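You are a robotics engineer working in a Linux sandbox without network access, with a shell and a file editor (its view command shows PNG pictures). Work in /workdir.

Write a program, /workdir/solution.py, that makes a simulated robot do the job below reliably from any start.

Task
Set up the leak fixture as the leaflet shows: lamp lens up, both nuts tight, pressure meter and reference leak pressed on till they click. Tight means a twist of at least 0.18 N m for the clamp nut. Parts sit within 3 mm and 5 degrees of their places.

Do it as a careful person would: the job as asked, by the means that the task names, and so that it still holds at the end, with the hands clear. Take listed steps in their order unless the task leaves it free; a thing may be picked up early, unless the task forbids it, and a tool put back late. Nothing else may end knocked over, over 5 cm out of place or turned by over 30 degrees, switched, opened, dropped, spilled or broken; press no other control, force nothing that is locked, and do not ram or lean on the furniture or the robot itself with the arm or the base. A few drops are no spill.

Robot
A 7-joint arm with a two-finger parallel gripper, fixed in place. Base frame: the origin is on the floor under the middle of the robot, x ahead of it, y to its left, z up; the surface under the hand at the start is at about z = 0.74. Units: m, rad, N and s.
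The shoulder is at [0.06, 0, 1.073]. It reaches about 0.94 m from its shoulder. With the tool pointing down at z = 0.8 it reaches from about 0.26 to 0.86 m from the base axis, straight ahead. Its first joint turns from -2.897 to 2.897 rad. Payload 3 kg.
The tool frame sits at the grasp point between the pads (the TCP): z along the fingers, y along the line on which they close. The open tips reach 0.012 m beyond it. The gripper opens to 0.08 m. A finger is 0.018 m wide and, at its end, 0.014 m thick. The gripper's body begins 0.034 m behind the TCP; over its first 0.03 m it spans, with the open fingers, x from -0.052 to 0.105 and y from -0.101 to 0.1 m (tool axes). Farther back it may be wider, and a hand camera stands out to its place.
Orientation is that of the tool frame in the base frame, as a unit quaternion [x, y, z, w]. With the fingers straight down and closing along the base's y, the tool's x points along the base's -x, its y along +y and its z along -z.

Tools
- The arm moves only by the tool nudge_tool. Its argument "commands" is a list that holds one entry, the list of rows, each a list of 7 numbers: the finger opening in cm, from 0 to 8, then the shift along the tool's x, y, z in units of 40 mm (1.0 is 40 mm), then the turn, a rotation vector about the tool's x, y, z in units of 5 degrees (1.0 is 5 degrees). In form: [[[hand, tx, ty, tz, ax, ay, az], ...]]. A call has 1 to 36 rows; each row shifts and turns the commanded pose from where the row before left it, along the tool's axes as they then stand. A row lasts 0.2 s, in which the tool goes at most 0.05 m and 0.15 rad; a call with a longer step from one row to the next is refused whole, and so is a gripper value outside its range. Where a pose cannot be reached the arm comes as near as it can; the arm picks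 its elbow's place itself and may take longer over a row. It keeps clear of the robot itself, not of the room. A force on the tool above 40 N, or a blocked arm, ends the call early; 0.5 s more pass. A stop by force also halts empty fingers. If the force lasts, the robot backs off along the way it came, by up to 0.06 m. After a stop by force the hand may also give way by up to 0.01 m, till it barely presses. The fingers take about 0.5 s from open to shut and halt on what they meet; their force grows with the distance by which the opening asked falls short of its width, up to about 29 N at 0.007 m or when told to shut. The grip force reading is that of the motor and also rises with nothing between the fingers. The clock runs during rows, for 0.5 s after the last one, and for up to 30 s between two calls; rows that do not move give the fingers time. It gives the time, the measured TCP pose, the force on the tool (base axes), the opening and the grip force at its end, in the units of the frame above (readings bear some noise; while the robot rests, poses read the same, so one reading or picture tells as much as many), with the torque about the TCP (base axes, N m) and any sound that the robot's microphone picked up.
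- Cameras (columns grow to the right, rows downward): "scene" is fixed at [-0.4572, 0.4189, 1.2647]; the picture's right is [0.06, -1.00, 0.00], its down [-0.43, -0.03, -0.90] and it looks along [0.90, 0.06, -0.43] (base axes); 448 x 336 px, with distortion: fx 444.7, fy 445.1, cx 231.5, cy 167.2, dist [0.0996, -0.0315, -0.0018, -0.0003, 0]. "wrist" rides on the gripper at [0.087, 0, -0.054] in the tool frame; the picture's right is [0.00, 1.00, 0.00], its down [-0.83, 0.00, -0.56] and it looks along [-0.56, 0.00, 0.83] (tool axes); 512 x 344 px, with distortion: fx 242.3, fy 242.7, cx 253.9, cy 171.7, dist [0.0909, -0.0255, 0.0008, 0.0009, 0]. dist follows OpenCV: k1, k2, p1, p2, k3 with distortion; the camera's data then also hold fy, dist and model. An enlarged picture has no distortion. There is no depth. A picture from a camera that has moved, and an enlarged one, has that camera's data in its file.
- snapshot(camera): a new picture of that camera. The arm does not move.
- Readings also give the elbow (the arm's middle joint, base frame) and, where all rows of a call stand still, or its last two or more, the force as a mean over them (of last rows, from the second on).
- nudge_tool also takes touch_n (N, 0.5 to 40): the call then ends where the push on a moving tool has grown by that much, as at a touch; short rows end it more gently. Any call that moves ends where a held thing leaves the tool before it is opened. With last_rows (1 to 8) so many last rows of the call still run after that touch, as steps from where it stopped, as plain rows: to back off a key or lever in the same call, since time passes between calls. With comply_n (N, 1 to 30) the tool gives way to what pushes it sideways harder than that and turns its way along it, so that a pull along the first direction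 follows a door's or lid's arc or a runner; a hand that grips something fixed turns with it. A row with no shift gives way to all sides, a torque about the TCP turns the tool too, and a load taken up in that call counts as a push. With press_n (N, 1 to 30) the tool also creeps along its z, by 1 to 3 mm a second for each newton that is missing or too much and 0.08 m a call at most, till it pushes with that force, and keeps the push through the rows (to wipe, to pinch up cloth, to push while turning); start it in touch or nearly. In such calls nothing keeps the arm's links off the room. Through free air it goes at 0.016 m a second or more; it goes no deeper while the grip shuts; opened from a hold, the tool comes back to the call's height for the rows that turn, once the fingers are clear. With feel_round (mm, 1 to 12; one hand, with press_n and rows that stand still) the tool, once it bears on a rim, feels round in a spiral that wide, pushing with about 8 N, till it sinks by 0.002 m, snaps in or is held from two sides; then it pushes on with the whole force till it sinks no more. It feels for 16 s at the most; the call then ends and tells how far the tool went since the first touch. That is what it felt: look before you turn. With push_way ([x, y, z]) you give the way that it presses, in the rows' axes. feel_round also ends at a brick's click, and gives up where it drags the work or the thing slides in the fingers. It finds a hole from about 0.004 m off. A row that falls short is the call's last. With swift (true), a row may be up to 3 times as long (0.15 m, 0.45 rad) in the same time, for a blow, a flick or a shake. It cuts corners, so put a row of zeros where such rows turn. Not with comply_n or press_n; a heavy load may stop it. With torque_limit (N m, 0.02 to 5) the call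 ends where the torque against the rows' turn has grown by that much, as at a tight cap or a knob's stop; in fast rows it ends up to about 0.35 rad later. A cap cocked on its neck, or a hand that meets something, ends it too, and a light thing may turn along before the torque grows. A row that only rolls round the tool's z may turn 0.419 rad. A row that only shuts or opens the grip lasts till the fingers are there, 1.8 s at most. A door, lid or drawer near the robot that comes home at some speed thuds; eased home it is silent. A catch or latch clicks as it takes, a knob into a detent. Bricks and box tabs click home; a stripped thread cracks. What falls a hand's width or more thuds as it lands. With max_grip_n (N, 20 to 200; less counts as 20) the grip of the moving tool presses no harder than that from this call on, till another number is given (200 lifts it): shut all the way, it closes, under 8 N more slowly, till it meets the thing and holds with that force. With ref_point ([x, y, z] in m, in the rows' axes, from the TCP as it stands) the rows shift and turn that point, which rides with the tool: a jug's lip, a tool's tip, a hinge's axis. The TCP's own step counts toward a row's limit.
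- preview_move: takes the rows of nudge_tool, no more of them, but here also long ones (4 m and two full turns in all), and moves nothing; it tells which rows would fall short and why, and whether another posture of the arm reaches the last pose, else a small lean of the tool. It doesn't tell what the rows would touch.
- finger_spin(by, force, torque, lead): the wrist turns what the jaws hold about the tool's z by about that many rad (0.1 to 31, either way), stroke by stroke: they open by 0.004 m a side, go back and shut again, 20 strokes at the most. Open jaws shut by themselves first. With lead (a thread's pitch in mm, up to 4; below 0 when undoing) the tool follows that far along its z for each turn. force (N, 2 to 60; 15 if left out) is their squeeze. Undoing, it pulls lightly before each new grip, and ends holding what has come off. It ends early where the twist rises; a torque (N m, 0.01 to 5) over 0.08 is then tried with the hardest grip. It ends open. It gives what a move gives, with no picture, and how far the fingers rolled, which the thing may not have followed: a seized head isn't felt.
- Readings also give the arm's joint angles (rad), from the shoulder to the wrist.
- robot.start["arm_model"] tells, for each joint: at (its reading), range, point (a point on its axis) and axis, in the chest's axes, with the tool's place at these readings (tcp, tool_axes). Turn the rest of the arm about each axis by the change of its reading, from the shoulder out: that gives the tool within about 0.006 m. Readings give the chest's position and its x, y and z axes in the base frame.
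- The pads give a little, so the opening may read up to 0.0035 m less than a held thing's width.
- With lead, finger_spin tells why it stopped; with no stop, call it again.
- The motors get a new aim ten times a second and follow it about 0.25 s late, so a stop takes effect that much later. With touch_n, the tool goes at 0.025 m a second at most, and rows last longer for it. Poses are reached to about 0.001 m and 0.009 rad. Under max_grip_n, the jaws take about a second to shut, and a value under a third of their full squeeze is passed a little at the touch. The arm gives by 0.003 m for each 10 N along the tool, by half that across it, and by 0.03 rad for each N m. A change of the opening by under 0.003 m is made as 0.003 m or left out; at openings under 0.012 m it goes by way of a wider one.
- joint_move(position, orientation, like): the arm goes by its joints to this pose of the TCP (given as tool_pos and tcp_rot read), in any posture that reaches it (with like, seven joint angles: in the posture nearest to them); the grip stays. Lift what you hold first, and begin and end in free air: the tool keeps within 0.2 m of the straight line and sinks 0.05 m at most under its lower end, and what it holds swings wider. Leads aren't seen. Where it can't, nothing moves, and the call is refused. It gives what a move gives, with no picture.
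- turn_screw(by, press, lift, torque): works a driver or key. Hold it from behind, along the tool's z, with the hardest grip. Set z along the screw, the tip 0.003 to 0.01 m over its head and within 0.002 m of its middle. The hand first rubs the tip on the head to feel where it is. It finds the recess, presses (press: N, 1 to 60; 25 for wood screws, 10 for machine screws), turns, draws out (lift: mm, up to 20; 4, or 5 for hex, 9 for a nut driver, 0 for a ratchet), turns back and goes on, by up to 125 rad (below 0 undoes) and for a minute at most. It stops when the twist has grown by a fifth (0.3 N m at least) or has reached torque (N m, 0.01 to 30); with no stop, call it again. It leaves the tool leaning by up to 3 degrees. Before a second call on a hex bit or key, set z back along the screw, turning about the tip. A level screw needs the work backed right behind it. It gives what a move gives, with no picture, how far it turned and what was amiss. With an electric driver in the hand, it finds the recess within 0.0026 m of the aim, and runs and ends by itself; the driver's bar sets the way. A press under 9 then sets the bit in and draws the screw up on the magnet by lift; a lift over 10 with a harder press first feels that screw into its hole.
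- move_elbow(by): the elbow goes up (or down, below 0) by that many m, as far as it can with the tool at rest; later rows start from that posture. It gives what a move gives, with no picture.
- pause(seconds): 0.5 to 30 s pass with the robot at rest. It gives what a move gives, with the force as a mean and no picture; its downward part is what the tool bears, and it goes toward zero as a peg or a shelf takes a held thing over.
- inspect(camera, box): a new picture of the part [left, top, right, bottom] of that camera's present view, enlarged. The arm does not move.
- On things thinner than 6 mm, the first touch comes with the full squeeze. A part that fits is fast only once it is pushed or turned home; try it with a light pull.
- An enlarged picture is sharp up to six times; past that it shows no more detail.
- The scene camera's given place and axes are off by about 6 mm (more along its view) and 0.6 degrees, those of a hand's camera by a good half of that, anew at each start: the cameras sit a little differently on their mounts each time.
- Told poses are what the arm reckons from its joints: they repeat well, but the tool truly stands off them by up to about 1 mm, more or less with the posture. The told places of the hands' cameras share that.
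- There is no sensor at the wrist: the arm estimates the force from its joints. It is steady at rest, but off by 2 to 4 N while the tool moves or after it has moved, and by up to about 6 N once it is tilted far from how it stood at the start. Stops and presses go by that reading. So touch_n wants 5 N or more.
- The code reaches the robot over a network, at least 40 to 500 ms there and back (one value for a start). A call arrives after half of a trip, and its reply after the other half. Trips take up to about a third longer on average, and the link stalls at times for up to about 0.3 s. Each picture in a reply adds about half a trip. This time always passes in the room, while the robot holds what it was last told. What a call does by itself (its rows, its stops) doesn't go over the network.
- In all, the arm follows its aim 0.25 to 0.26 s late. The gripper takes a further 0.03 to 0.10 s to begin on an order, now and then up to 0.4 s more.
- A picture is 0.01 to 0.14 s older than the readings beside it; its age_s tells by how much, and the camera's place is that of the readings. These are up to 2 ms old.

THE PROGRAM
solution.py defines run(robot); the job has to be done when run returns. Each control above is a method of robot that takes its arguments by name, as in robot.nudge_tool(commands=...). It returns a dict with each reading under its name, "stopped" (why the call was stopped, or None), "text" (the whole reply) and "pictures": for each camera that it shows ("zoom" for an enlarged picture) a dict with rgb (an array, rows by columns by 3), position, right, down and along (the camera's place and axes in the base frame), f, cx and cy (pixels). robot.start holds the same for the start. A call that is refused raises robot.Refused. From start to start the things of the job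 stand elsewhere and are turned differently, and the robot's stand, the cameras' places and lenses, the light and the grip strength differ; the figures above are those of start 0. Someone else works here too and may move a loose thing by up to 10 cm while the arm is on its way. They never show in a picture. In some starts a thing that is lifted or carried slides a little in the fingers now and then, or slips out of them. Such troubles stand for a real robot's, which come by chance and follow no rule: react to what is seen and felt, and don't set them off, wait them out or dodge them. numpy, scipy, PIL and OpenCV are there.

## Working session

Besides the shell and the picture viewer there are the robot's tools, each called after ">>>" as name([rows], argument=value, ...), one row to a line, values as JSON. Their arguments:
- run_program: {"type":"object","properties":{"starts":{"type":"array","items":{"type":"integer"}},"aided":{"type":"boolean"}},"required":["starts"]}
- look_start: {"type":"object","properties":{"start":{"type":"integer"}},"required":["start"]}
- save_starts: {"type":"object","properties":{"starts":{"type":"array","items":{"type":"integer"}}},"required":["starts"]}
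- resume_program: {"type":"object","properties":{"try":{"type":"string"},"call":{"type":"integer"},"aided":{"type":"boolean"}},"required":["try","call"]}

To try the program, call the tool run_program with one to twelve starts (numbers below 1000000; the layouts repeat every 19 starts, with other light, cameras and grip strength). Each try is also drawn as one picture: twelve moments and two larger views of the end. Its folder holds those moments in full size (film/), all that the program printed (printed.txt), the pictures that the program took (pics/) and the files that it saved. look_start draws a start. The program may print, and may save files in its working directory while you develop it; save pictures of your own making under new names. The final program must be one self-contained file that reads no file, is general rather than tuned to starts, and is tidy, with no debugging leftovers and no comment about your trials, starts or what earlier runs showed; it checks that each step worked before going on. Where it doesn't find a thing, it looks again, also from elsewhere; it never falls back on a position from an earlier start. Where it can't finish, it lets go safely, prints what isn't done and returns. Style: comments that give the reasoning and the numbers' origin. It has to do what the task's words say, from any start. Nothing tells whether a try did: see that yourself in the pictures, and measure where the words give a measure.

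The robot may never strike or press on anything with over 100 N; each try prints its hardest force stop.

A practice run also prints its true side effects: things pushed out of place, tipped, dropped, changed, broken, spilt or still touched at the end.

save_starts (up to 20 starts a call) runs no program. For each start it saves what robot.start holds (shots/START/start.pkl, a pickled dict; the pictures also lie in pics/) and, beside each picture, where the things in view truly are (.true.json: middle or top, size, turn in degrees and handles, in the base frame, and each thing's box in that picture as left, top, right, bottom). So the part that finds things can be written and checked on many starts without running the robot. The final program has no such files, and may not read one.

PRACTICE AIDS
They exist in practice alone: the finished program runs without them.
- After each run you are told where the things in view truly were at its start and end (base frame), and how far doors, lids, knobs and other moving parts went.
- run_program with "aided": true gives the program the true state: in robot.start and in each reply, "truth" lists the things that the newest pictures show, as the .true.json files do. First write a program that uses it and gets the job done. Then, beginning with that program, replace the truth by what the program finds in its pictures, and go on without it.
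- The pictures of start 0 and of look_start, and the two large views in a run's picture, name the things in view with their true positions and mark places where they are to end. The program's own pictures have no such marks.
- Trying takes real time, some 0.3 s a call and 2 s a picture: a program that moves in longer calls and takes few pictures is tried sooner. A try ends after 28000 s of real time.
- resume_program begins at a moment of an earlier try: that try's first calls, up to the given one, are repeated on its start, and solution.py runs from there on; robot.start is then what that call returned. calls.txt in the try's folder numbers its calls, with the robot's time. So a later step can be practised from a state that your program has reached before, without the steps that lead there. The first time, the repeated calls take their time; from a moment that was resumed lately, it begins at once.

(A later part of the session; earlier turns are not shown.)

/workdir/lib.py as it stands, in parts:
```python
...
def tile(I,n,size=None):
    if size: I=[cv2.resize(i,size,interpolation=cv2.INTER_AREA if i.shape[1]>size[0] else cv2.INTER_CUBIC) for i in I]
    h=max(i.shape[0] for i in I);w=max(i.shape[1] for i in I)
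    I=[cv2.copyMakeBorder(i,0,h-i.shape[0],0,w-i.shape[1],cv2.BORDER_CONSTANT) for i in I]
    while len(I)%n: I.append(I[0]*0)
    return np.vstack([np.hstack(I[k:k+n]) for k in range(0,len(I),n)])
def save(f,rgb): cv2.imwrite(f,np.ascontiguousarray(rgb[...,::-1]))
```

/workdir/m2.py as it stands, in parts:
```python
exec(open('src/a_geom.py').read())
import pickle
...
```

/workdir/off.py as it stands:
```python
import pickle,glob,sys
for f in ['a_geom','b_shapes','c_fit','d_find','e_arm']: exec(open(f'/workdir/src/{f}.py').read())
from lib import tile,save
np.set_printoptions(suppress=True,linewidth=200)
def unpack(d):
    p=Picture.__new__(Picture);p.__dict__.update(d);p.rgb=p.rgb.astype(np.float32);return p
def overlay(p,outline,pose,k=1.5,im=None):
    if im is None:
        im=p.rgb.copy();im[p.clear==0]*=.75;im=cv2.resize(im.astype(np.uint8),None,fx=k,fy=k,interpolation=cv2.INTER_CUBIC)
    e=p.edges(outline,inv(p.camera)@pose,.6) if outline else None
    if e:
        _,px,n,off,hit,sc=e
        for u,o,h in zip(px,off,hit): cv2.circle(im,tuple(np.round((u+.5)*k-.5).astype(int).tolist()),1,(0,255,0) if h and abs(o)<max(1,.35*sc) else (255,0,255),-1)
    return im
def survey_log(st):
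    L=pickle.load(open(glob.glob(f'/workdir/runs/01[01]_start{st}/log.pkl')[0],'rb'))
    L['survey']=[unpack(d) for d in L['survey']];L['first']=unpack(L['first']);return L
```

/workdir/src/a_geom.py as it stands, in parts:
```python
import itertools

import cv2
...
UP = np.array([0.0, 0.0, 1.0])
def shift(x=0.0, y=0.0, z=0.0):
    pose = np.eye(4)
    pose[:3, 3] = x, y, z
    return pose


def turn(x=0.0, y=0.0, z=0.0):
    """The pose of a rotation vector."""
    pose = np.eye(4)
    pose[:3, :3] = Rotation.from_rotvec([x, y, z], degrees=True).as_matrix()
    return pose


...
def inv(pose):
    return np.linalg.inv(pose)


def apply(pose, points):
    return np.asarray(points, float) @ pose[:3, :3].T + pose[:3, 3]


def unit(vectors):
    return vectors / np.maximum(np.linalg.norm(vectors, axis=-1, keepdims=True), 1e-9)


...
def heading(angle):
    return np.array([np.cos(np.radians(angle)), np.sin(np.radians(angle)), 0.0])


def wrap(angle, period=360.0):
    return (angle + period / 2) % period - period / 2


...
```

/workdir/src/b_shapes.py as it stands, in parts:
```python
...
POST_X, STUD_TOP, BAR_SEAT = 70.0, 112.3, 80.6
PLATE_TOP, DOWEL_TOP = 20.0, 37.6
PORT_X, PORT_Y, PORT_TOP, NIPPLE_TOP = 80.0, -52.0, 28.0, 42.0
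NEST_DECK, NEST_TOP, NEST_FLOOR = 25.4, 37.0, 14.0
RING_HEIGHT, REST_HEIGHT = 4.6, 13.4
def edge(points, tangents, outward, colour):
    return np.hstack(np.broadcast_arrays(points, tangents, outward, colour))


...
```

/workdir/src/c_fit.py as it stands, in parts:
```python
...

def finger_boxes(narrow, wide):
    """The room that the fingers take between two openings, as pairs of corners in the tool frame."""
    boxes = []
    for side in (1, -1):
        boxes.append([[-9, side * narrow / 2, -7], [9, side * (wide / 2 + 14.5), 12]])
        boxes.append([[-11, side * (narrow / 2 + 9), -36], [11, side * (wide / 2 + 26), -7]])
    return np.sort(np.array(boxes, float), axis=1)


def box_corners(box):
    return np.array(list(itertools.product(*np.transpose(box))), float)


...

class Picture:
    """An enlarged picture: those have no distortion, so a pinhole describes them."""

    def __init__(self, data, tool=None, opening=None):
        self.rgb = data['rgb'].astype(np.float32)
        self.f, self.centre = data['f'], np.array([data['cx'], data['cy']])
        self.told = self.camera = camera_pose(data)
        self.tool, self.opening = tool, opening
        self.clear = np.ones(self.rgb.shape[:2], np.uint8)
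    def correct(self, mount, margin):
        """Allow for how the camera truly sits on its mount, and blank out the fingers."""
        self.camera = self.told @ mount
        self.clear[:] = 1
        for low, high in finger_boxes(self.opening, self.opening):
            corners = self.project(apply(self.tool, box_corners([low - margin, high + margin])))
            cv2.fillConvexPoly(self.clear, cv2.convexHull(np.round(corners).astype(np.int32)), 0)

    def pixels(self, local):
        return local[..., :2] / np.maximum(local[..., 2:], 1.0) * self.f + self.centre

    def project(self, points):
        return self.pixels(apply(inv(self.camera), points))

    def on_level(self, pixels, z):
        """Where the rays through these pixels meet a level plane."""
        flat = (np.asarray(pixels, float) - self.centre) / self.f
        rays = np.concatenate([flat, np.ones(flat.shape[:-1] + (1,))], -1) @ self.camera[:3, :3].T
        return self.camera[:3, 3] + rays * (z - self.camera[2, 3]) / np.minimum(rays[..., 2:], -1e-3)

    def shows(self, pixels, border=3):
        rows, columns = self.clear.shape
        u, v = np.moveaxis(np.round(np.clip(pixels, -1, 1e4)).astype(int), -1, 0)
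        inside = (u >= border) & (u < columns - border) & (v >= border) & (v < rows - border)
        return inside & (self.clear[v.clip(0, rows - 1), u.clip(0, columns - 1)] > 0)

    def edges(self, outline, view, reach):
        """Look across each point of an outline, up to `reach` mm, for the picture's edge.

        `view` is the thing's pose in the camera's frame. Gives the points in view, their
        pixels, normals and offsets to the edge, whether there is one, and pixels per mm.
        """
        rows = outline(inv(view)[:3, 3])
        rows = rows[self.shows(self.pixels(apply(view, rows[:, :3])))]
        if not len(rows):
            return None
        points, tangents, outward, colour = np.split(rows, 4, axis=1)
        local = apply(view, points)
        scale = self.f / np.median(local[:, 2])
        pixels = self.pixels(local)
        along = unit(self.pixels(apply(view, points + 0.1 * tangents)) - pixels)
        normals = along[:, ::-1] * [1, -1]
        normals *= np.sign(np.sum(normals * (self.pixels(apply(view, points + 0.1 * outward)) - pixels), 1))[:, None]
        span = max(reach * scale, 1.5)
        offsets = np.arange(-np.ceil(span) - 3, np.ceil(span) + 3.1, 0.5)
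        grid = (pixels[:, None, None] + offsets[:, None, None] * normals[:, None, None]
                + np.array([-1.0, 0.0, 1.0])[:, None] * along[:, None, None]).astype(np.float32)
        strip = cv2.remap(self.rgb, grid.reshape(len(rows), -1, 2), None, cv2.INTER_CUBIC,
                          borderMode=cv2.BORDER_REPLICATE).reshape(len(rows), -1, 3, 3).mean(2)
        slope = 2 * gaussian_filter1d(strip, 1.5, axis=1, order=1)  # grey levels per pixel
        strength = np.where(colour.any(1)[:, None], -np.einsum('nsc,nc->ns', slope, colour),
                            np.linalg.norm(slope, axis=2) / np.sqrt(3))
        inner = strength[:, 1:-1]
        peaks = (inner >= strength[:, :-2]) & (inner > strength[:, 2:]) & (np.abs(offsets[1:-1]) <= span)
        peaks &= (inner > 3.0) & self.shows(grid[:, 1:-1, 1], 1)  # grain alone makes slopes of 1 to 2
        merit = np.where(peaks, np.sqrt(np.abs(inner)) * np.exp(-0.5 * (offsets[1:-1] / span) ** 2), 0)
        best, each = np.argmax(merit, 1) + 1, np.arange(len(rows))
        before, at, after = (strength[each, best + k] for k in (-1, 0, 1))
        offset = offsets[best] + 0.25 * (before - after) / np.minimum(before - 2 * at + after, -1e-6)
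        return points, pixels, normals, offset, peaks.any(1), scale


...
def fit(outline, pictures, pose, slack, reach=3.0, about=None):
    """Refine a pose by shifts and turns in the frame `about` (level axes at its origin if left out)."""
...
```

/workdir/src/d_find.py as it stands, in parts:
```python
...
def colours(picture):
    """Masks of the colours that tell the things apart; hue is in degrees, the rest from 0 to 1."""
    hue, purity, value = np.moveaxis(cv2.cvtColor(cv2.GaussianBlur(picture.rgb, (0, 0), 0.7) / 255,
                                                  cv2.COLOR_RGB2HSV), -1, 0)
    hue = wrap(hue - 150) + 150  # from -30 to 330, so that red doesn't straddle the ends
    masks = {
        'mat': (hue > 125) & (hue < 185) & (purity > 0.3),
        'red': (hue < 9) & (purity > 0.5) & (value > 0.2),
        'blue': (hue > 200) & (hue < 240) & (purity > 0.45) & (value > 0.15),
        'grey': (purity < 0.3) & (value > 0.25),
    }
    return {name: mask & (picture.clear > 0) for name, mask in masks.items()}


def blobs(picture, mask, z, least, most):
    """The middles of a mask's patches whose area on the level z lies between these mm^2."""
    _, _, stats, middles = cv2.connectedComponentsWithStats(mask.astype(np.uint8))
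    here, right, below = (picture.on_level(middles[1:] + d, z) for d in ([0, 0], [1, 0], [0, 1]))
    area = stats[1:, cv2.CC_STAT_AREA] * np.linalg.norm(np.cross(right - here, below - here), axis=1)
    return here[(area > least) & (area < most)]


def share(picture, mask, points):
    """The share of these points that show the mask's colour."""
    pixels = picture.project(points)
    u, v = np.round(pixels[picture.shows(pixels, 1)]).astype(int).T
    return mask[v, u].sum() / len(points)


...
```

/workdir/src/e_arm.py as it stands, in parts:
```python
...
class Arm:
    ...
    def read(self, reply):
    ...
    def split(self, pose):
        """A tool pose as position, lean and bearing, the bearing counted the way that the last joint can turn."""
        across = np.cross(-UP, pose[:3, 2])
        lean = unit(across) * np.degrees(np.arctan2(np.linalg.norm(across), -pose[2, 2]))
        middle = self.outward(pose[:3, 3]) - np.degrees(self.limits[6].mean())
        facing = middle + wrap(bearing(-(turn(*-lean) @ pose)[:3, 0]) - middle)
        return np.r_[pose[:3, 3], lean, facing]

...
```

View /workdir/tmp/a.png

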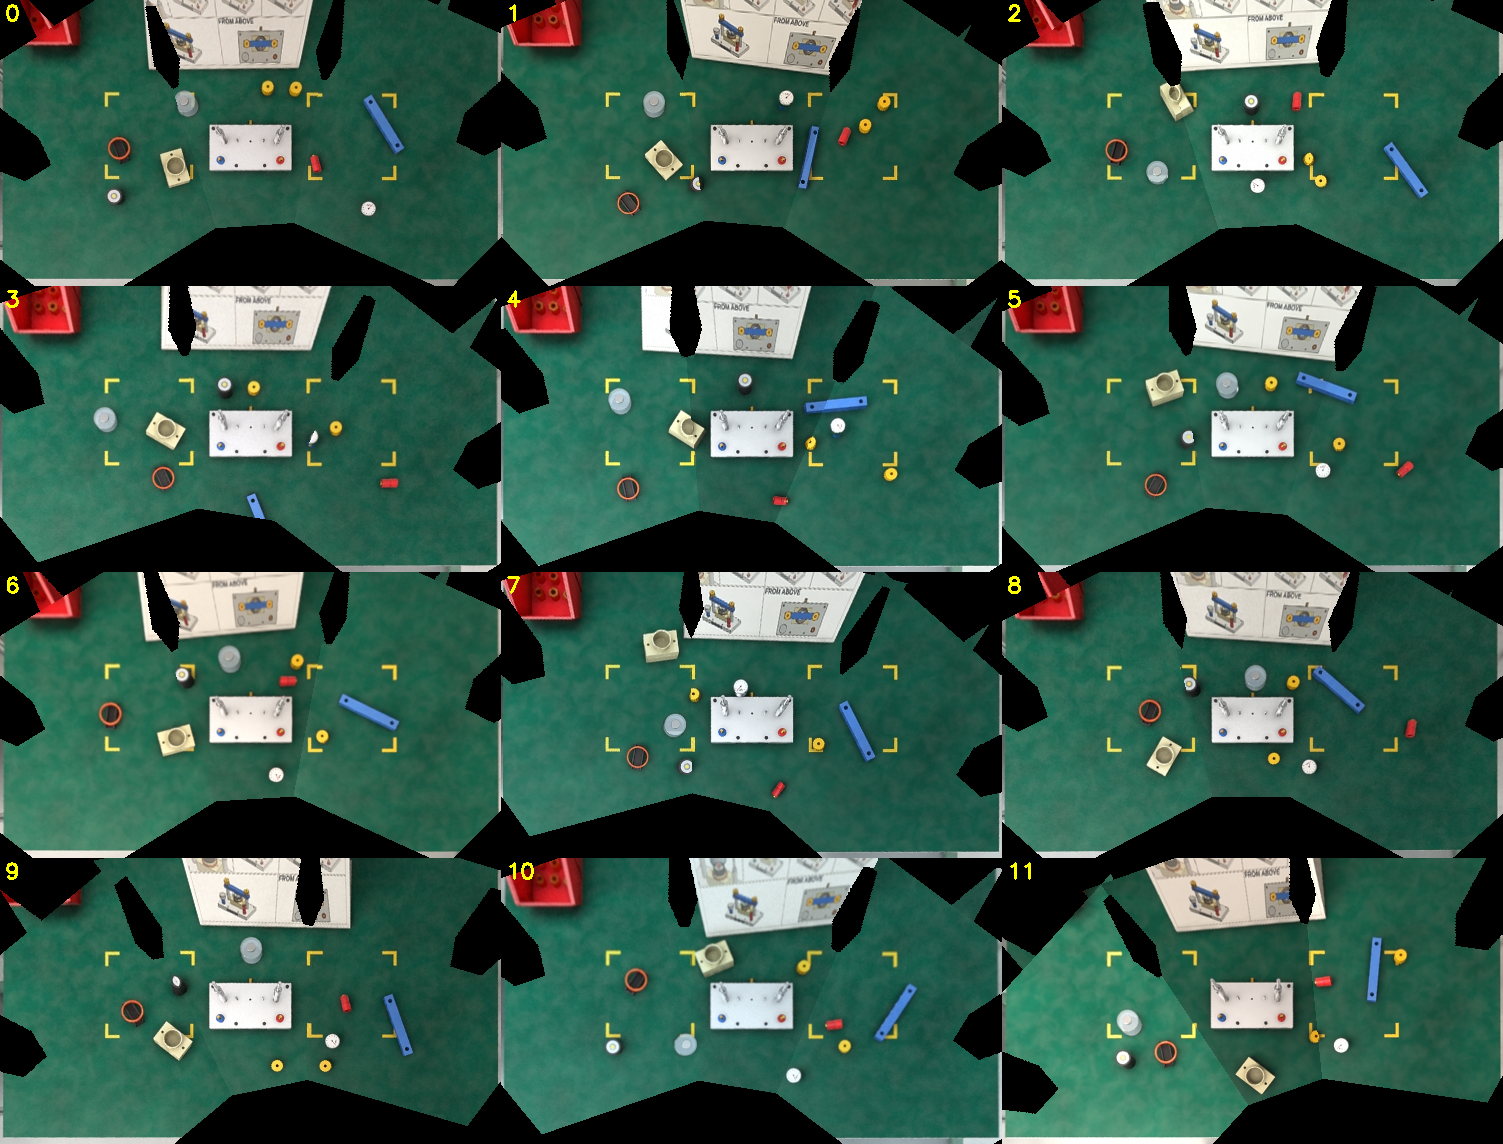

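```bash
cd /workdir && cat >> off.py <<'E'
import json
def truth_of(st):
    T={}
    for f in glob.glob(f'/workdir/shots/{st%19}/pics/*.true.json'):
        for t in json.load(open(f))['things']: T[(t['name'],tuple(t['centre']))]=t
    for t in survey_log(st%19)['truth']: T[(t['name'],tuple(t['centre']))]=t
    return list(T.values())
def tpose(t):
    return shift(1000*t['centre'][0],1000*t['centre'][1],740+(13.4 if t['name']=='seal ring' else 0))@turn(z=t['yaw'])
E
python3 - <<'E'
exec(open('/workdir/off.py').read())
circ=lambda r,z:np.array([r*heading(a)+UP*z for a in range(0,360,15)])
S={'nylon nest':[('deck',np.array([[x,y,25] for x in(-36,36) for y in (-20,-12,12,20)])),('pocket',circ(8,30))],'seal ring':[('ring',circ(27.4,3))],'deck lamp':[('lens',circ(11,33)),('body',circ(19,30))],'test bell':[('bell',circ(20,22))],
'clamp bar':[('bar',np.array([[x,0,14] for x in range(-55,56,10)]))],'pressure meter':[('dial',circ(8,39))],'reference leak':[('leak',circ(4,14))],'clamp nut':[('nut',circ(10,19))]}
R={}
for st in range(19):
    L=survey_log(st)
    for p in L['survey']:
        hsv=cv2.cvtColor(cv2.GaussianBlur(p.rgb,(0,0),.7)/255,cv2.COLOR_RGB2HSV)
        def samp(name,X):
            px=p.project(X)
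            if p.shows(px).all():
                u,v=np.round(px).astype(int).T;h=hsv[v,u].copy();h[:,0]=wrap(h[:,0]-150)+150;R.setdefault(name,[]).append(np.median(h,0))
        for t in truth_of(st):
            for n,X in S.get(t['name'],[]): samp(n,apply(tpose(t),X))
        samp('plate',apply(L['F'],[[x,-40,20] for x in range(-50,51,10)]))
        for x in (-450,-200,200,450): samp('mat',apply(L['F'],[[x+d,-250,0] for d in range(-50,51,10)]))
        samp('paper',apply(L['F'],[[x,250,0] for x in range(-100,101,10)]))
for n,v in R.items():
    v=np.array(v);q=np.percentile(v,[0,5,50,95,100],axis=0);print(n.ljust(7),len(v),'H',q[:,0].round(),'S',q[:,1].round(2),'V',q[:,2].round(2))
E
```

```text
deck    35 H [43. 46. 53. 66. 78.] S [0.11 0.14 0.19 0.27 0.28] V [0.79 0.88 0.95 1.   1.  ]
pocket  37 H [41. 42. 48. 57. 63.] S [0.21 0.23 0.29 0.33 0.34] V [0.42 0.48 0.57 0.63 0.72]
ring    37 H [15. 15. 17. 19. 21.] S [0.54 0.54 0.61 0.68 0.7 ] V [0.3  0.41 0.71 0.84 0.89]
bell    40 H [169. 172. 193. 198. 200.] S [0.05 0.05 0.12 0.18 0.21] V [0.57 0.61 0.73 0.85 0.91]
bar     30 H [213. 215. 216. 217. 217.] S [0.55 0.57 0.6  0.64 0.64] V [0.69 0.7  0.81 0.95 1.  ]
dial    41 H [ -1.  18.  56. 205. 241.] S [0.   0.   0.02 0.1  0.11] V [0.85 0.89 0.99 1.   1.  ]
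leak    34 H [-2. -2. -1.  0.  1.] S [0.66 0.66 0.72 0.75 0.75] V [0.63 0.66 0.83 0.97 1.  ]
nut     77 H [41. 43. 47. 53. 58.] S [0.6  0.64 0.75 0.86 0.86] V [0.76 0.81 0.95 1.   1.  ]
plate   57 H [ 11.  12. 104. 259. 308.] S [0.   0.   0.02 0.08 0.1 ] V [0.76 0.83 0.94 1.   1.  ]
paper   23 H [ 31.  32.  46. 165. 170.] S [0.   0.02 0.06 0.14 0.14] V [0.63 0.68 0.88 0.99 1.  ]
lens    38 H [ 10.  36. 181. 202. 208.] S [0.01 0.01 0.03 0.09 0.1 ] V [0.71 0.74 0.91 0.99 1.  ]
body    38 H [ 38.  56. 158. 192. 195.] S [0.04 0.05 0.07 0.15 0.17] V [0.22 0.24 0.31 0.4  0.46]
mat     66 H [154. 155. 160. 164. 165.] S [0.48 0.5  0.56 0.63 0.64] V [0.28 0.3  0.39 0.51 0.57]
```

```bash
cd /workdir && python3 - <<'E'
s=open('src/c_fit.py').read()
s=s.replace('''    def edges(self, outline, view, reach):
        """Look across each point of an outline, up to `reach` mm, for the picture's edge.

        `view` is the thing's pose in the camera's frame. Gives the points in view, their
        pixels, normals and offsets to the edge, whether there is one, and pixels per mm.
        """
        rows = outline(inv(view)[:3, 3])
        rows = rows[self.shows(self.pixels(apply(view, rows[:, :3])))]
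        if not len(rows):
            return None
        points, tangents, outward, colour = np.split(rows, 4, axis=1)
        local = apply(view, points)
        scale = self.f / np.median(local[:, 2])
        pixels = self.pixels(local)
        along = unit(self.pixels(apply(view, points + 0.1 * tangents)) - pixels)
        normals = along[:, ::-1] * [1, -1]
        normals *= np.sign(np.sum(normals * (self.pixels(apply(view, points + 0.1 * outward)) - pixels), 1))[:, None]
        span''','''    def trace(self, rows, view):
        """An outline's pixels, the way it runs there and its outward normals; `view` is its pose in the camera."""
        points, tangents, outward, _ = np.split(rows, 4, axis=1)
        pixels = self.pixels(apply(view, points))
        along = unit(self.pixels(apply(view, points + 0.1 * tangents)) - pixels)
        normals = along[:, ::-1] * [1, -1]
        normals *= np.sign(np.sum(normals * (self.pixels(apply(view, points + 0.1 * outward)) - pixels), 1))[:, None]
        return pixels, along, normals

    def edges(self, outline, view, reach):
        """Look across each point of an outline, up to `reach` mm, for the picture's edge.

        Gives the points in view, their pixels, normals and offsets to the edge, whether
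        there is one, and pixels per mm.
        """
        rows = outline(inv(view)[:3, 3])
        rows = rows[self.shows(self.pixels(apply(view, rows[:, :3])))]
        if not len(rows):
            return None
        points, colour = rows[:, :3], rows[:, 9:]
        pixels, along, normals = self.trace(rows, view)
        scale = self.f / np.median(apply(view, points)[:, 2])
        span''')
s=s.replace('''        strength = np.where(colour.any(1)[:, None], -np.einsum('nsc,nc->ns', slope, colour),
                            np.linalg.norm(slope, axis=2) / np.sqrt(3))
''','''        strength = edge_strength(slope, colour[:, None])
''')
s=s.replace('''class Picture:''','''def edge_strength(slope, colour):
    return np.where(colour.any(-1), -np.sum(slope * colour, -1), np.linalg.norm(slope, axis=-1) / np.sqrt(3))


class Picture:''')
s=s.replace('''        for low, high in finger_boxes(self.opening, self.opening):
            corners = self.project(apply(self.tool, box_corners([low - margin, high + margin])))
            cv2.fillConvexPoly(self.clear, cv2.convexHull(np.round(corners).astype(np.int32)), 0)
''','''        for low, high in finger_boxes(self.opening, self.opening):
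            self.blank(apply(self.tool, box_corners([low - margin, high + margin])))

    def blank(self, corners):
        """Leave out what a convex solid covers."""
        cv2.fillConvexPoly(self.clear, cv2.convexHull(self.project(corners).clip(-2e4, 2e4).round().astype(np.int32)), 0)

    def without(self, solids):
        """A copy that leaves out what these convex solids cover."""
        other = copy.copy(self)
        other.clear = self.clear.copy()
        for corners in solids:
            other.blank(corners)
        return other
''')
s+='''

def search(outline, picture, poses, shifts, blur=1.2):
    """Of these poses, each moved by each of these shifts, the one that lays the outline best on edges."""
    camera = inv(picture.camera)
    sigma = max(0.7, blur * picture.f / max((camera @ poses[0])[2, 3], 30.0))
    smooth = cv2.GaussianBlur(picture.rgb, (0, 0), sigma)
    # Scaled so that a sharp step of 40 grey levels makes a slope of 1.
    slopes = np.stack(np.gradient(smooth, axis=(1, 0)), 2) * sigma * np.sqrt(2 * np.pi) / 40
    best, best_score = poses[0], -1.0
    for pose in poses:
        view = camera @ pose
        rows = outline(inv(view)[:3, 3])
        normals = picture.trace(rows, view)[2]
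        pixels = picture.pixels(apply(view, rows[:, :3]) + (shifts @ camera[:3, :3].T)[:, None])
        seen = picture.shows(pixels, 1)
        u, v = np.moveaxis(np.where(seen[..., None], pixels.round(), 0).astype(int), -1, 0)
        strength = edge_strength(np.einsum('snkc,nk->snc', slopes[v, u], normals), rows[:, 9:])
        scores = np.sum(np.tanh(strength.clip(0)) * seen, 1) / np.maximum(seen.sum(1), 0.6 * len(rows))
        if scores.max() > best_score:
            best, best_score = shift(*shifts[scores.argmax()]) @ pose, scores.max()
    return best, best_score


def grid(reach, spacing, first=(1, 0, 0), second=(0, 1, 0)):
    """Shifts on a grid in the plane of two directions, up to `reach` from zero."""
    steps = np.arange(-(reach // spacing), reach // spacing + 1) * spacing
    pairs = np.array([pair for pair in itertools.product(steps, steps) if np.hypot(*pair) <= reach])
    return pairs @ np.array([first, second], float)
'''
s=s.replace("grid = (pixels[:, None, None]","strips = (pixels[:, None, None]").replace("""                + np.array([-1.0, 0.0, 1.0])[:, None] * along""","""                  + np.array([-1.0, 0.0, 1.0])[:, None] * along""").replace("grid.reshape(len(rows)","strips.reshape(len(rows)").replace("self.shows(grid[:, 1:-1, 1], 1)","self.shows(strips[:, 1:-1, 1], 1)")
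open('src/c_fit.py','w').write(s)
s=open('src/a_geom.py').read()
s=s.replace("import itertools\n","import copy\nimport itertools\nfrom dataclasses import dataclass\n")
open('src/a_geom.py','w').write(s)

s=open('src/d_find.py').read()
a=s.index("    masks = {");b=s.index("    return {name: mask")
s=s[:a]+'''    masks = {
        'mat': (hue > 130) & (hue < 180) & (purity > 0.33),
        'red': (hue < 8) & (purity > 0.5) & (value > 0.2),
        'orange': (hue >= 8) & (hue < 33) & (purity > 0.42) & (value > 0.2),
        'yellow': (hue >= 33) & (hue < 68) & (purity > 0.5) & (value > 0.3),
        'cream': (hue > 35) & (hue < 85) & (purity > 0.1) & (purity < 0.48) & (value > 0.3),
        'blue': (hue > 200) & (hue < 240) & (purity > 0.42) & (value > 0.15),
        'grey': (purity < 0.3) & (value > 0.25),
        'black': (purity < 0.4) & (value <= 0.25),
    }
'''+s[b:]
open('src/d_find.py','w').write(s)
E
python3 - <<'E'
exec(open('/workdir/off.py').read())
pal={'mat':(0,60,0),'grey':(200,200,200),'red':(255,0,0),'orange':(255,128,0),'yellow':(255,255,0),'cream':(255,180,255),'blue':(0,80,255),'black':(90,0,120)}
ims=[]
for st,k in ((7,0),(10,0),(11,1),(4,0),(2,1),(3,2)):
    p=survey_log(st)['survey'][k];m=colours(p);im=np.zeros(p.rgb.shape,np.uint8)
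    for n,c in pal.items(): im[m[n]]=c
    ims+=[p.rgb.astype(np.uint8),im]
save('tmp/a.png',tile(ims,4,(400,270)))
E
```

```text
(no output)
```

View /workdir/tmp/a.png

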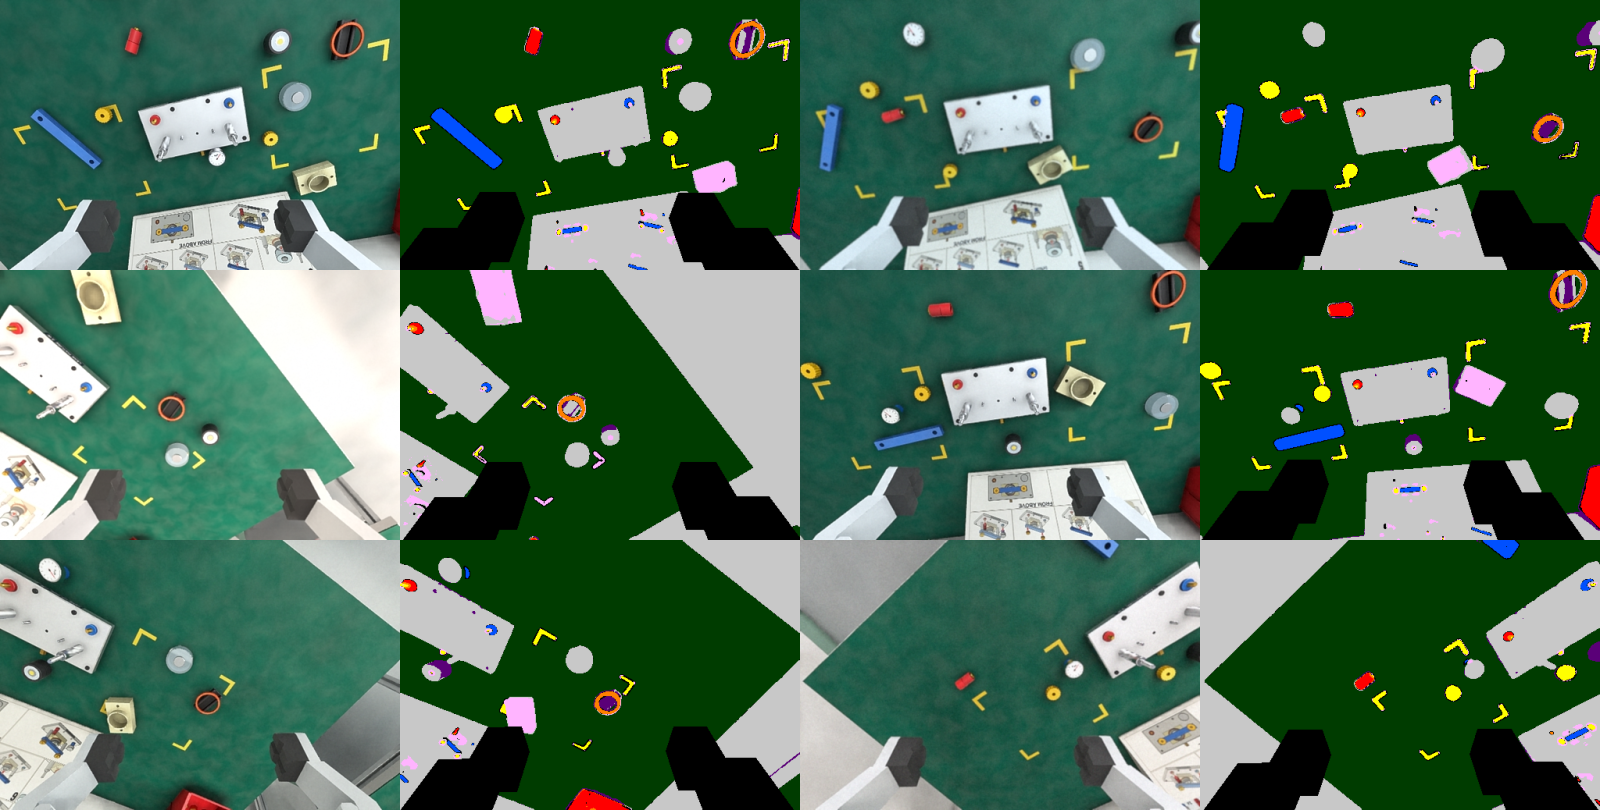

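```bash
cd /workdir && cat > src/b2_solids.py <<'E'


# ---------------------------------------------------------------------------
# Solids, for keeping clear of things, and the table of parts.
# ---------------------------------------------------------------------------

class Solid:
    """A box or an upright cylinder, with points every 5 mm along its edges."""

    def __init__(self, low, high, is_round=False, pose=np.eye(4)):
        low, high = np.array(low, float), np.array(high, float)
        self.pose, self.half = pose @ shift(*(low + high) / 2), np.abs(high - low) / 2
        self.rounding = self.half[0] if is_round else 0.0
        if is_round:
            plan = np.array([heading(angle) for angle in range(0, 360, 30)]) * self.half
        else:
            plan = np.array([[1, 1, 0], [-1, 1, 0], [-1, -1, 0], [1, -1, 0]]) * self.half
        foot, top = plan - UP * self.half, plan + UP * self.half
        ends = [*zip(foot, top), *zip(foot, np.roll(foot, 1, 0)), *zip(top, np.roll(top, 1, 0))]
        self.cloud = np.vstack([np.linspace(a, b, int(np.linalg.norm(b - a) / 5) + 2)[:-1] for a, b in ends])

    def at(self, pose):
        other = copy.copy(self)
        other.pose = pose @ self.pose
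        return other

    def points(self):
        return apply(self.pose, self.cloud)

    def grown(self, margin):
        return apply(self.pose, self.cloud * (1 + margin / self.half))

    def distance(self, points):
        """From the nearest of these points; below zero inside."""
        beyond = np.abs((points - self.pose[:3, 3]) @ self.pose[:3, :3]) - self.half
        flat = beyond[:, :2] + self.rounding
        side = np.hypot(*flat.clip(0).T) + np.minimum(flat.max(1), 0) - self.rounding
        return np.min(np.hypot(side.clip(0), beyond[:, 2].clip(0)) + np.minimum(np.maximum(side, beyond[:, 2]), 0))


def cylinder(radius, low, high, x=0.0, y=0.0, pose=np.eye(4)):
    return Solid((x - radius, y - radius, low), (x + radius, y + radius, high), True, pose)


def placed(solids, pose):
    return [solid.at(pose) for solid in solids]


def clearance(moving, standing, enough):
    """The least distance between two sets of solids, told up to `enough`."""
    least = enough
    for a, b in itertools.product(moving, standing):
        if np.linalg.norm(a.pose[:3, 3] - b.pose[:3, 3]) < np.linalg.norm(a.half) + np.linalg.norm(b.half) + least:
            least = min(least, a.distance(b.points()), b.distance(a.points()))
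    return least


def finger_boxes(narrow, wide):
    """The room that the fingers take between two openings, as pairs of corners in the tool frame."""
    boxes = []
    for side in (1, -1):
        boxes.append([[-9, side * narrow / 2, -7], [9, side * (wide / 2 + 14.5), 12]])
        boxes.append([[-11, side * (narrow / 2 + 8), -36], [11, side * (wide / 2 + 26), -5]])
    return np.sort(np.array(boxes, float), axis=1)


# In the tool frame, measured on the scene camera's pictures: the gripper's body, the black box on
# it, the camera and its stalk, and the last link.
HAND = [Solid((-22, -101, -60), (22, 101, -34)), Solid((-33, -103, -105), (33, 103, -60)),
        Solid((-52, -18, -82), (-28, 18, -41)),
        Solid((-15, -14, -28), (15, 14, 1), pose=shift(86.7, 0, -53.3) @ turn(y=-34.2)),
        Solid((-31, -10, -9), (31, 10, 9), pose=shift(55, 0, -80) @ turn(y=-20)),
        cylinder(62, -260, -105)]
# The two links of the wrist, about the point 207 mm behind the TCP; x points back toward the shoulder.
WRIST = [cylinder(60, -135, 135, pose=shift(x=88) @ turn(x=90))]

FIXTURE = [Solid((-110, -78, 0), (110, 44, PLATE_TOP)), Solid((-7, 44, 3), (7, 62, 17))]
for _side in (1, -1):
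    FIXTURE += [cylinder(9, PLATE_TOP, BAR_SEAT, _side * POST_X), cylinder(5, BAR_SEAT, STUD_TOP, _side * POST_X),
                cylinder(3, PLATE_TOP, DOWEL_TOP, _side * 35),
                cylinder(11, PLATE_TOP, PORT_TOP, _side * PORT_X, PORT_Y),
                cylinder(4.5, PORT_TOP, NIPPLE_TOP, _side * PORT_X, PORT_Y)]
REST = [Solid((-35, -15, 0), (35, 15, REST_HEIGHT))]


@dataclass(eq=False)
class Kind:
    name: str
    outline: object
    solids: list
    colours: tuple   # what shows of it from above ...
    area: float      # ... over about so many mm^2
    period: float    # it looks the same after this turn about the upright; 0 if it is round
    rest: np.ndarray  # its pose on the mat, from the point under its middle
    width: float     # between the pads
    grip: float      # the TCP's place along its z


NEST = Kind('nest', nest_outline, [Solid((-44, -29, 0), (44, 29, NEST_DECK)), cylinder(24.9, NEST_DECK, NEST_TOP)],
            ('cream',), 5100, 180, np.eye(4), 49.8, 39.0)
RING = Kind('seal ring', ring_outline, [cylinder(29.4, 0, RING_HEIGHT)],
            ('orange',), 700, 0, shift(z=REST_HEIGHT), 58.8, 10.5)
LAMP = Kind('lamp', lamp_outline, [cylinder(20.9, 0, 34)], ('grey', 'black', 'cream'), 1400, 0, np.eye(4), 41.8, 36.5)
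BELL = Kind('bell', bell_outline, [cylinder(29, 0, 24.6), cylinder(12, 24.6, 30)],
            ('grey',), 2600, 0, np.eye(4), 58.0, 22.0)
BAR = Kind('bar', bar_outline, [Solid((-86, -12, 0), (86, 12, 14))], ('blue',), 4000, 180, np.eye(4), 24.0, 14.5)
NUT = Kind('nut', nut_outline, [cylinder(15.9, 0, 20)], ('yellow',), 750, 20, np.eye(4), 31.5, 19.0)
METER = Kind('pressure meter', meter_outline, [cylinder(11, 0, 22), cylinder(19, 22, 39)],
             ('grey', 'blue'), 1100, 0, np.eye(4), 38.0, 36.0)
LEAK = Kind('reference leak', leak_outline, [cylinder(11, 0, 44)],
            ('red',), 850, 360, shift(-20, 0, 10.8) @ turn(y=90), 21.0, 27.0)
KINDS = (NEST, RING, LAMP, BELL, BAR, NUT, METER, LEAK)
E
python3 - <<'E'
s=open('src/c_fit.py').read()
a=s.index('def finger_boxes');b=s.index('def box_corners')
s=s[:a]+s[b:]
open('src/c_fit.py','w').write(s)
s=open('src/d_find.py').read()
a=s.index('def blobs');b=s.index('def share')
s=s[:a]+'''def blobs(picture, mask, z, least, most):
    """The middles of a mask's patches whose area on the level z lies between these mm^2."""
    count, labels = cv2.connectedComponents(mask.astype(np.uint8))
    pixels = np.argwhere(mask)[:, ::-1]
    here, right, below = (picture.on_level(pixels + d, z) for d in ([0, 0], [1, 0], [0, 1]))
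    areas = np.linalg.norm(np.cross(right - here, below - here), axis=1)
    total, *sums = (np.bincount(labels[mask], weights, count) for weights in (areas, *(here.T * areas)))
    fitting = (total > least) & (total < most)
    return np.transpose(sums)[fitting] / total[fitting, None]


'''+s[b:]
s+='''

def mask_of(kind, masks):
    return np.any([masks[name] for name in kind.colours], 0)


def middle_height(kind):
    return np.mean(np.vstack([solid.points() for solid in placed(kind.solids, kind.rest)])[:, 2])


def candidates(kind, picture, masks, table):
    """The places on the mat where a patch has about a part's colour and size."""
    mask = mask_of(kind, masks).astype(np.uint8)
    if kind is not RING:  # wipe out what is under 13 mm wide: the tape marks, and the fringes of other things
        size = 2 * int(6.5 * picture.f / (picture.camera[2, 3] - table) / 1.25) + 1
        disc = cv2.getStructuringElement(cv2.MORPH_ELLIPSE, (size, size))
        mask = cv2.morphologyEx(cv2.morphologyEx(mask, cv2.MORPH_CLOSE, np.ones((3, 3))), cv2.MORPH_OPEN, disc)
    found = blobs(picture, mask > 0, table + middle_height(kind), 0.4 * kind.area, 3.2 * kind.area)
    return [np.array([x, y, table]) for x, y, _ in found]


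def locate(kind, picture, point, reach, yaws=None):
    """A part at rest on the mat within `reach` of a point: its pose, and how well the picture bears that out."""
    if yaws is None:
        yaws = np.arange(0, max(kind.period, 1), {BAR: 2.0, NEST: 4.0, NUT: 4.0}.get(kind, 10.0))
    poses = [shift(*point) @ turn(z=yaw) @ kind.rest for yaw in yaws]
    pose, _ = search(kind.outline, picture, poses, grid(reach, 2.0))
    return fit(kind.outline, [picture], pose, [3, 3, 1.5, 0, 0, 4 if kind.period else 0], 2.0)
'''
open('src/d_find.py','w').write(s)
s=open('off.py').read().replace("'b_shapes','c_fit'","'b_shapes','b2_solids','c_fit'");open('off.py','w').write(s)
E
cat > tmp/d1.py <<'E'
exec(open('/workdir/off.py').read())
N={'nylon nest':NEST,'seal ring':RING,'deck lamp':LAMP,'test bell':BELL,'clamp bar':BAR,'clamp nut':NUT,'pressure meter':METER,'reference leak':LEAK}
for st in range(19):
    L=survey_log(st);F=L['F'];T=[(N[t['name']],tpose(t)) for t in truth_of(st) if t['name'] in N]
    lf=[t for t in truth_of(st) if t['name']=='leaflet']
    errs=[[] for _ in T];false=[]
    for p in L['survey']:
        q=p.without([s.grown(2) for s in placed(FIXTURE,F)]);m=colours(q)
        for k in KINDS:
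            for c in candidates(k,q,m,F[2,3]):
                d=[np.linalg.norm((c-t[:3,3])[:2]) for _,t in T];j=int(np.argmin(d))
                if d[j]<30 and T[j][0] is k: errs[j].append(round(d[j]))
                elif d[j]>=30: false.append((k.name[:4],apply(inv(F),c)[:2].round().astype(int).tolist()))
    print(st,[(k.name.split()[-1],e) for (k,_),e in zip(T,errs)],[f for f in false if f[1][1]<200 and abs(f[1][0])<650])
E
python3 tmp/d1.py
```

```text
0 [('nest', [2, 1]), ('ring', [3, 1]), ('lamp', [8, 2]), ('bell', [2, 0]), ('bar', [1, 0]), ('meter', [14, 4]), ('leak', [2, 3]), ('nut', [4, 6, 4]), ('nut', [4, 3])] [('nut', [171, -93]), ('lamp', [530, -388]), ('bell', [530, -388]), ('nut', [177, -94]), ('nut', [391, -98]), ('pres', [528, -387])]
1 [('nest', [1, 2]), ('ring', [1, 1]), ('lamp', [3, 2]), ('bell', [1, 1]), ('bar', [2, 3]), ('meter', [12, 16]), ('leak', [3, 4]), ('nut', [11, 7]), ('nut', [2, 2])] [('bell', [-243, -86]), ('pres', [-242, -87]), ('pres', [-213, -61]), ('pres', [-287, -37]), ('pres', [-257, -14]), ('lamp', [-550, -383]), ('bell', [-549, -382]), ('nut', [-177, -96]), ('pres', [-547, -381]), ('nut', [182, -99])]
2 [('nest', [12, 13]), ('ring', [4, 4]), ('lamp', [1, 1, 6]), ('bell', [3, 2]), ('bar', [1]), ('meter', [1, 12, 14]), ('leak', [5, 5]), ('nut', [1, 3]), ('nut', [6, 7])] [('bar', [398, -37]), ('pres', [387, -40]), ('lamp', [528, -388]), ('bell', [527, -388]), ('pres', [526, -387])]
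3 [('nest', [3, 3]), ('ring', [2, 1]), ('lamp', [3, 2, 13]), ('bell', [2, 2]), ('bar', []), ('meter', [6, 8]), ('leak', [1, 4]), ('nut', [1, 2, 6]), ('nut', [2, 3])] [('bar', [15, -218]), ('nut', [173, -96]), ('pres', [14, -216]), ('nut', [173, -98]), ('pres', [13, -202])]
4 [('nest', [1, 3]), ('ring', [2, 2]), ('lamp', [3, 3, 4]), ('bell', [1, 0]), ('bar', [1, 0]), ('meter', [14, 9]), ('leak', [1, 4]), ('nut', [6, 9]), ('nut', [4, 2])] []
5 [('nest', [4, 4]), ('ring', [2, 2]), ('lamp', [3, 2]), ('bell', [2, 2, 14]), ('bar', [2, 1]), ('meter', [10, 3]), ('leak', [6]), ('nut', [3, 1]), ('nut', [2, 4, 4])] [('lamp', [-551, -385]), ('bell', [-550, -385]), ('pres', [-549, -384])]
6 [('nest', [4, 3]), ('ring', [6, 4]), ('lamp', [2, 4]), ('bell', [2, 0, 8]), ('bar', [3, 2]), ('meter', [5, 8]), ('leak', [1, 5]), ('nut', [4, 2]), ('nut', [4, 0])] [('nut', [390, -89]), ('nut', [170, -88]), ('nut', [163, 125]), ('nut', [-163, 130]), ('pres', [-182, -46]), ('pres', [-184, -45]), ('lamp', [525, -390]), ('bell', [524, -390]), ('nut', [179, -97]), ('nut', [391, -97]), ('pres', [523, -388])]
7 [('nest', [5, 6]), ('ring', [3, 1]), ('lamp', [4, 2]), ('bell', [2, 1]), ('bar', [1, 2]), ('meter', [9, 11, 15]), ('leak', [3, 3]), ('nut', [3, 0]), ('nut', [2, 6])] []
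8 [('nest', [4, 3]), ('ring', [4, 6]), ('lamp', [6, 4]), ('bell', [4, 8, 4]), ('bar', [7, 4]), ('meter', [3, 7]), ('leak', [8]), ('nut', [2, 4, 7]), ('nut', [4, 7])] [('nut', [169, -96]), ('bell', [-509, -399]), ('bell', [486, -396]), ('nut', [178, -97])]
9 [('nest', [3, 2]), ('ring', [2, 3]), ('lamp', [3, 2]), ('bell', [2, 5, 3]), ('bar', [1]), ('meter', [8, 3]), ('leak', [3, 3]), ('nut', [1, 2]), ('nut', [1, 3])] [('bar', [399, -39]), ('nut', [175, -97]), ('nut', [181, -97])]
10 [('nest', [6, 6]), ('ring', [5, 5]), ('lamp', [4, 1]), ('bell', [3, 2]), ('bar', [1, 2]), ('meter', [8, 4]), ('leak', [6, 4]), ('nut', [3, 2]), ('nut', [2, 1])] [('lamp', [-54, 96]), ('pres', [-52, 93])]
11 [('nest', [2, 5]), ('ring', [2, 3]), ('lamp', [6, 4]), ('bell', [4, 4]), ('bar', [1, 1]), ('meter', [7, 3]), ('leak', [5, 3]), ('nut', [2, 2]), ('nut', [4, 1])] [('bell', [33, -230]), ('bell', [-19, -189]), ('nut', [390, -88]), ('pres', [33, -229]), ('pres', [-18, -189]), ('bell', [-12, -174]), ('nut', [394, -92]), ('pres', [-9, -174])]
12 [('nest', [8, 5]), ('ring', [9, 5]), ('lamp', [7, 4]), ('bell', [5, 4]), ('bar', [6, 4]), ('meter', [20, 9]), ('leak', [2, 8]), ('nut', [8, 2]), ('nut', [7, 1])] [('lamp', [521, -396]), ('bell', [521, -396]), ('nut', [176, -101]), ('pres', [519, -394])]
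13 [('nest', [1, 12]), ('ring', [5, 3]), ('lamp', [5, 3]), ('bell', [2, 4]), ('bar', [2, 3]), ('meter', [16, 9]), ('leak', [8, 2]), ('nut', []), ('nut', [4, 2])] [('bell', [-36, -145]), ('nut', [171, -96]), ('pres', [-35, -145]), ('bell', [-511, -398]), ('nut', [-178, -97]), ('nut', [-390, -98]), ('lamp', [-26, -145]), ('nut', [178, -98]), ('pres', [-33, -141])]
14 [('nest', [2, 2]), ('ring', [2, 1]), ('lamp', [3, 2, 5]), ('bell', [2, 2]), ('bar', [1, 2]), ('meter', [3, 8]), ('leak', [6, 9, 9]), ('nut', [3, 2]), ('nut', [2, 5])] [('lamp', [-543, -387]), ('bell', [-542, -386]), ('bell', [-200, 4]), ('bar', [23, -148]), ('pres', [15, -149]), ('pres', [-540, -385]), ('pres', [-201, 3])]
15 [('nest', [3, 3]), ('ring', [5, 2]), ('lamp', [3, 3]), ('bell', [2, 1]), ('bar', [1, 1]), ('meter', [13, 10]), ('leak', [2, 2]), ('nut', [3, 5, 5]), ('nut', [1, 3, 4])] [('lamp', [-545, -385]), ('bell', [-544, -384]), ('pres', [-542, -383])]
16 [('nest', [4, 3]), ('ring', [5, 4]), ('lamp', [1, 4]), ('bell', [2, 2, 4]), ('bar', [7, 8]), ('meter', [18, 8]), ('leak', [4, 4]), ('nut', [6, 2]), ('nut', [5, 1])] [('nut', [392, -95])]
17 [('nest', [2, 2]), ('ring', [3, 4]), ('lamp', [4, 4]), ('bell', [16, 1]), ('bar', [26]), ('meter', [1, 14, 10]), ('leak', [2, 5]), ('nut', [3, 6, 3]), ('nut', [5, 1])] [('bar', [162, -199]), ('nut', [176, -96]), ('bell', [-504, -399]), ('nut', [179, -98]), ('nut', [392, -98])]
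18 [('nest', [5, 5]), ('ring', [3, 5]), ('lamp', [2, 2]), ('bell', [3, 2]), ('bar', [7, 4]), ('meter', [10, 10, 14]), ('leak', [5, 5]), ('nut', [3, 2]), ('nut', [2, 1])] [('lamp', [-541, -388]), ('bell', [-540, -388]), ('pres', [-539, -386])]
```

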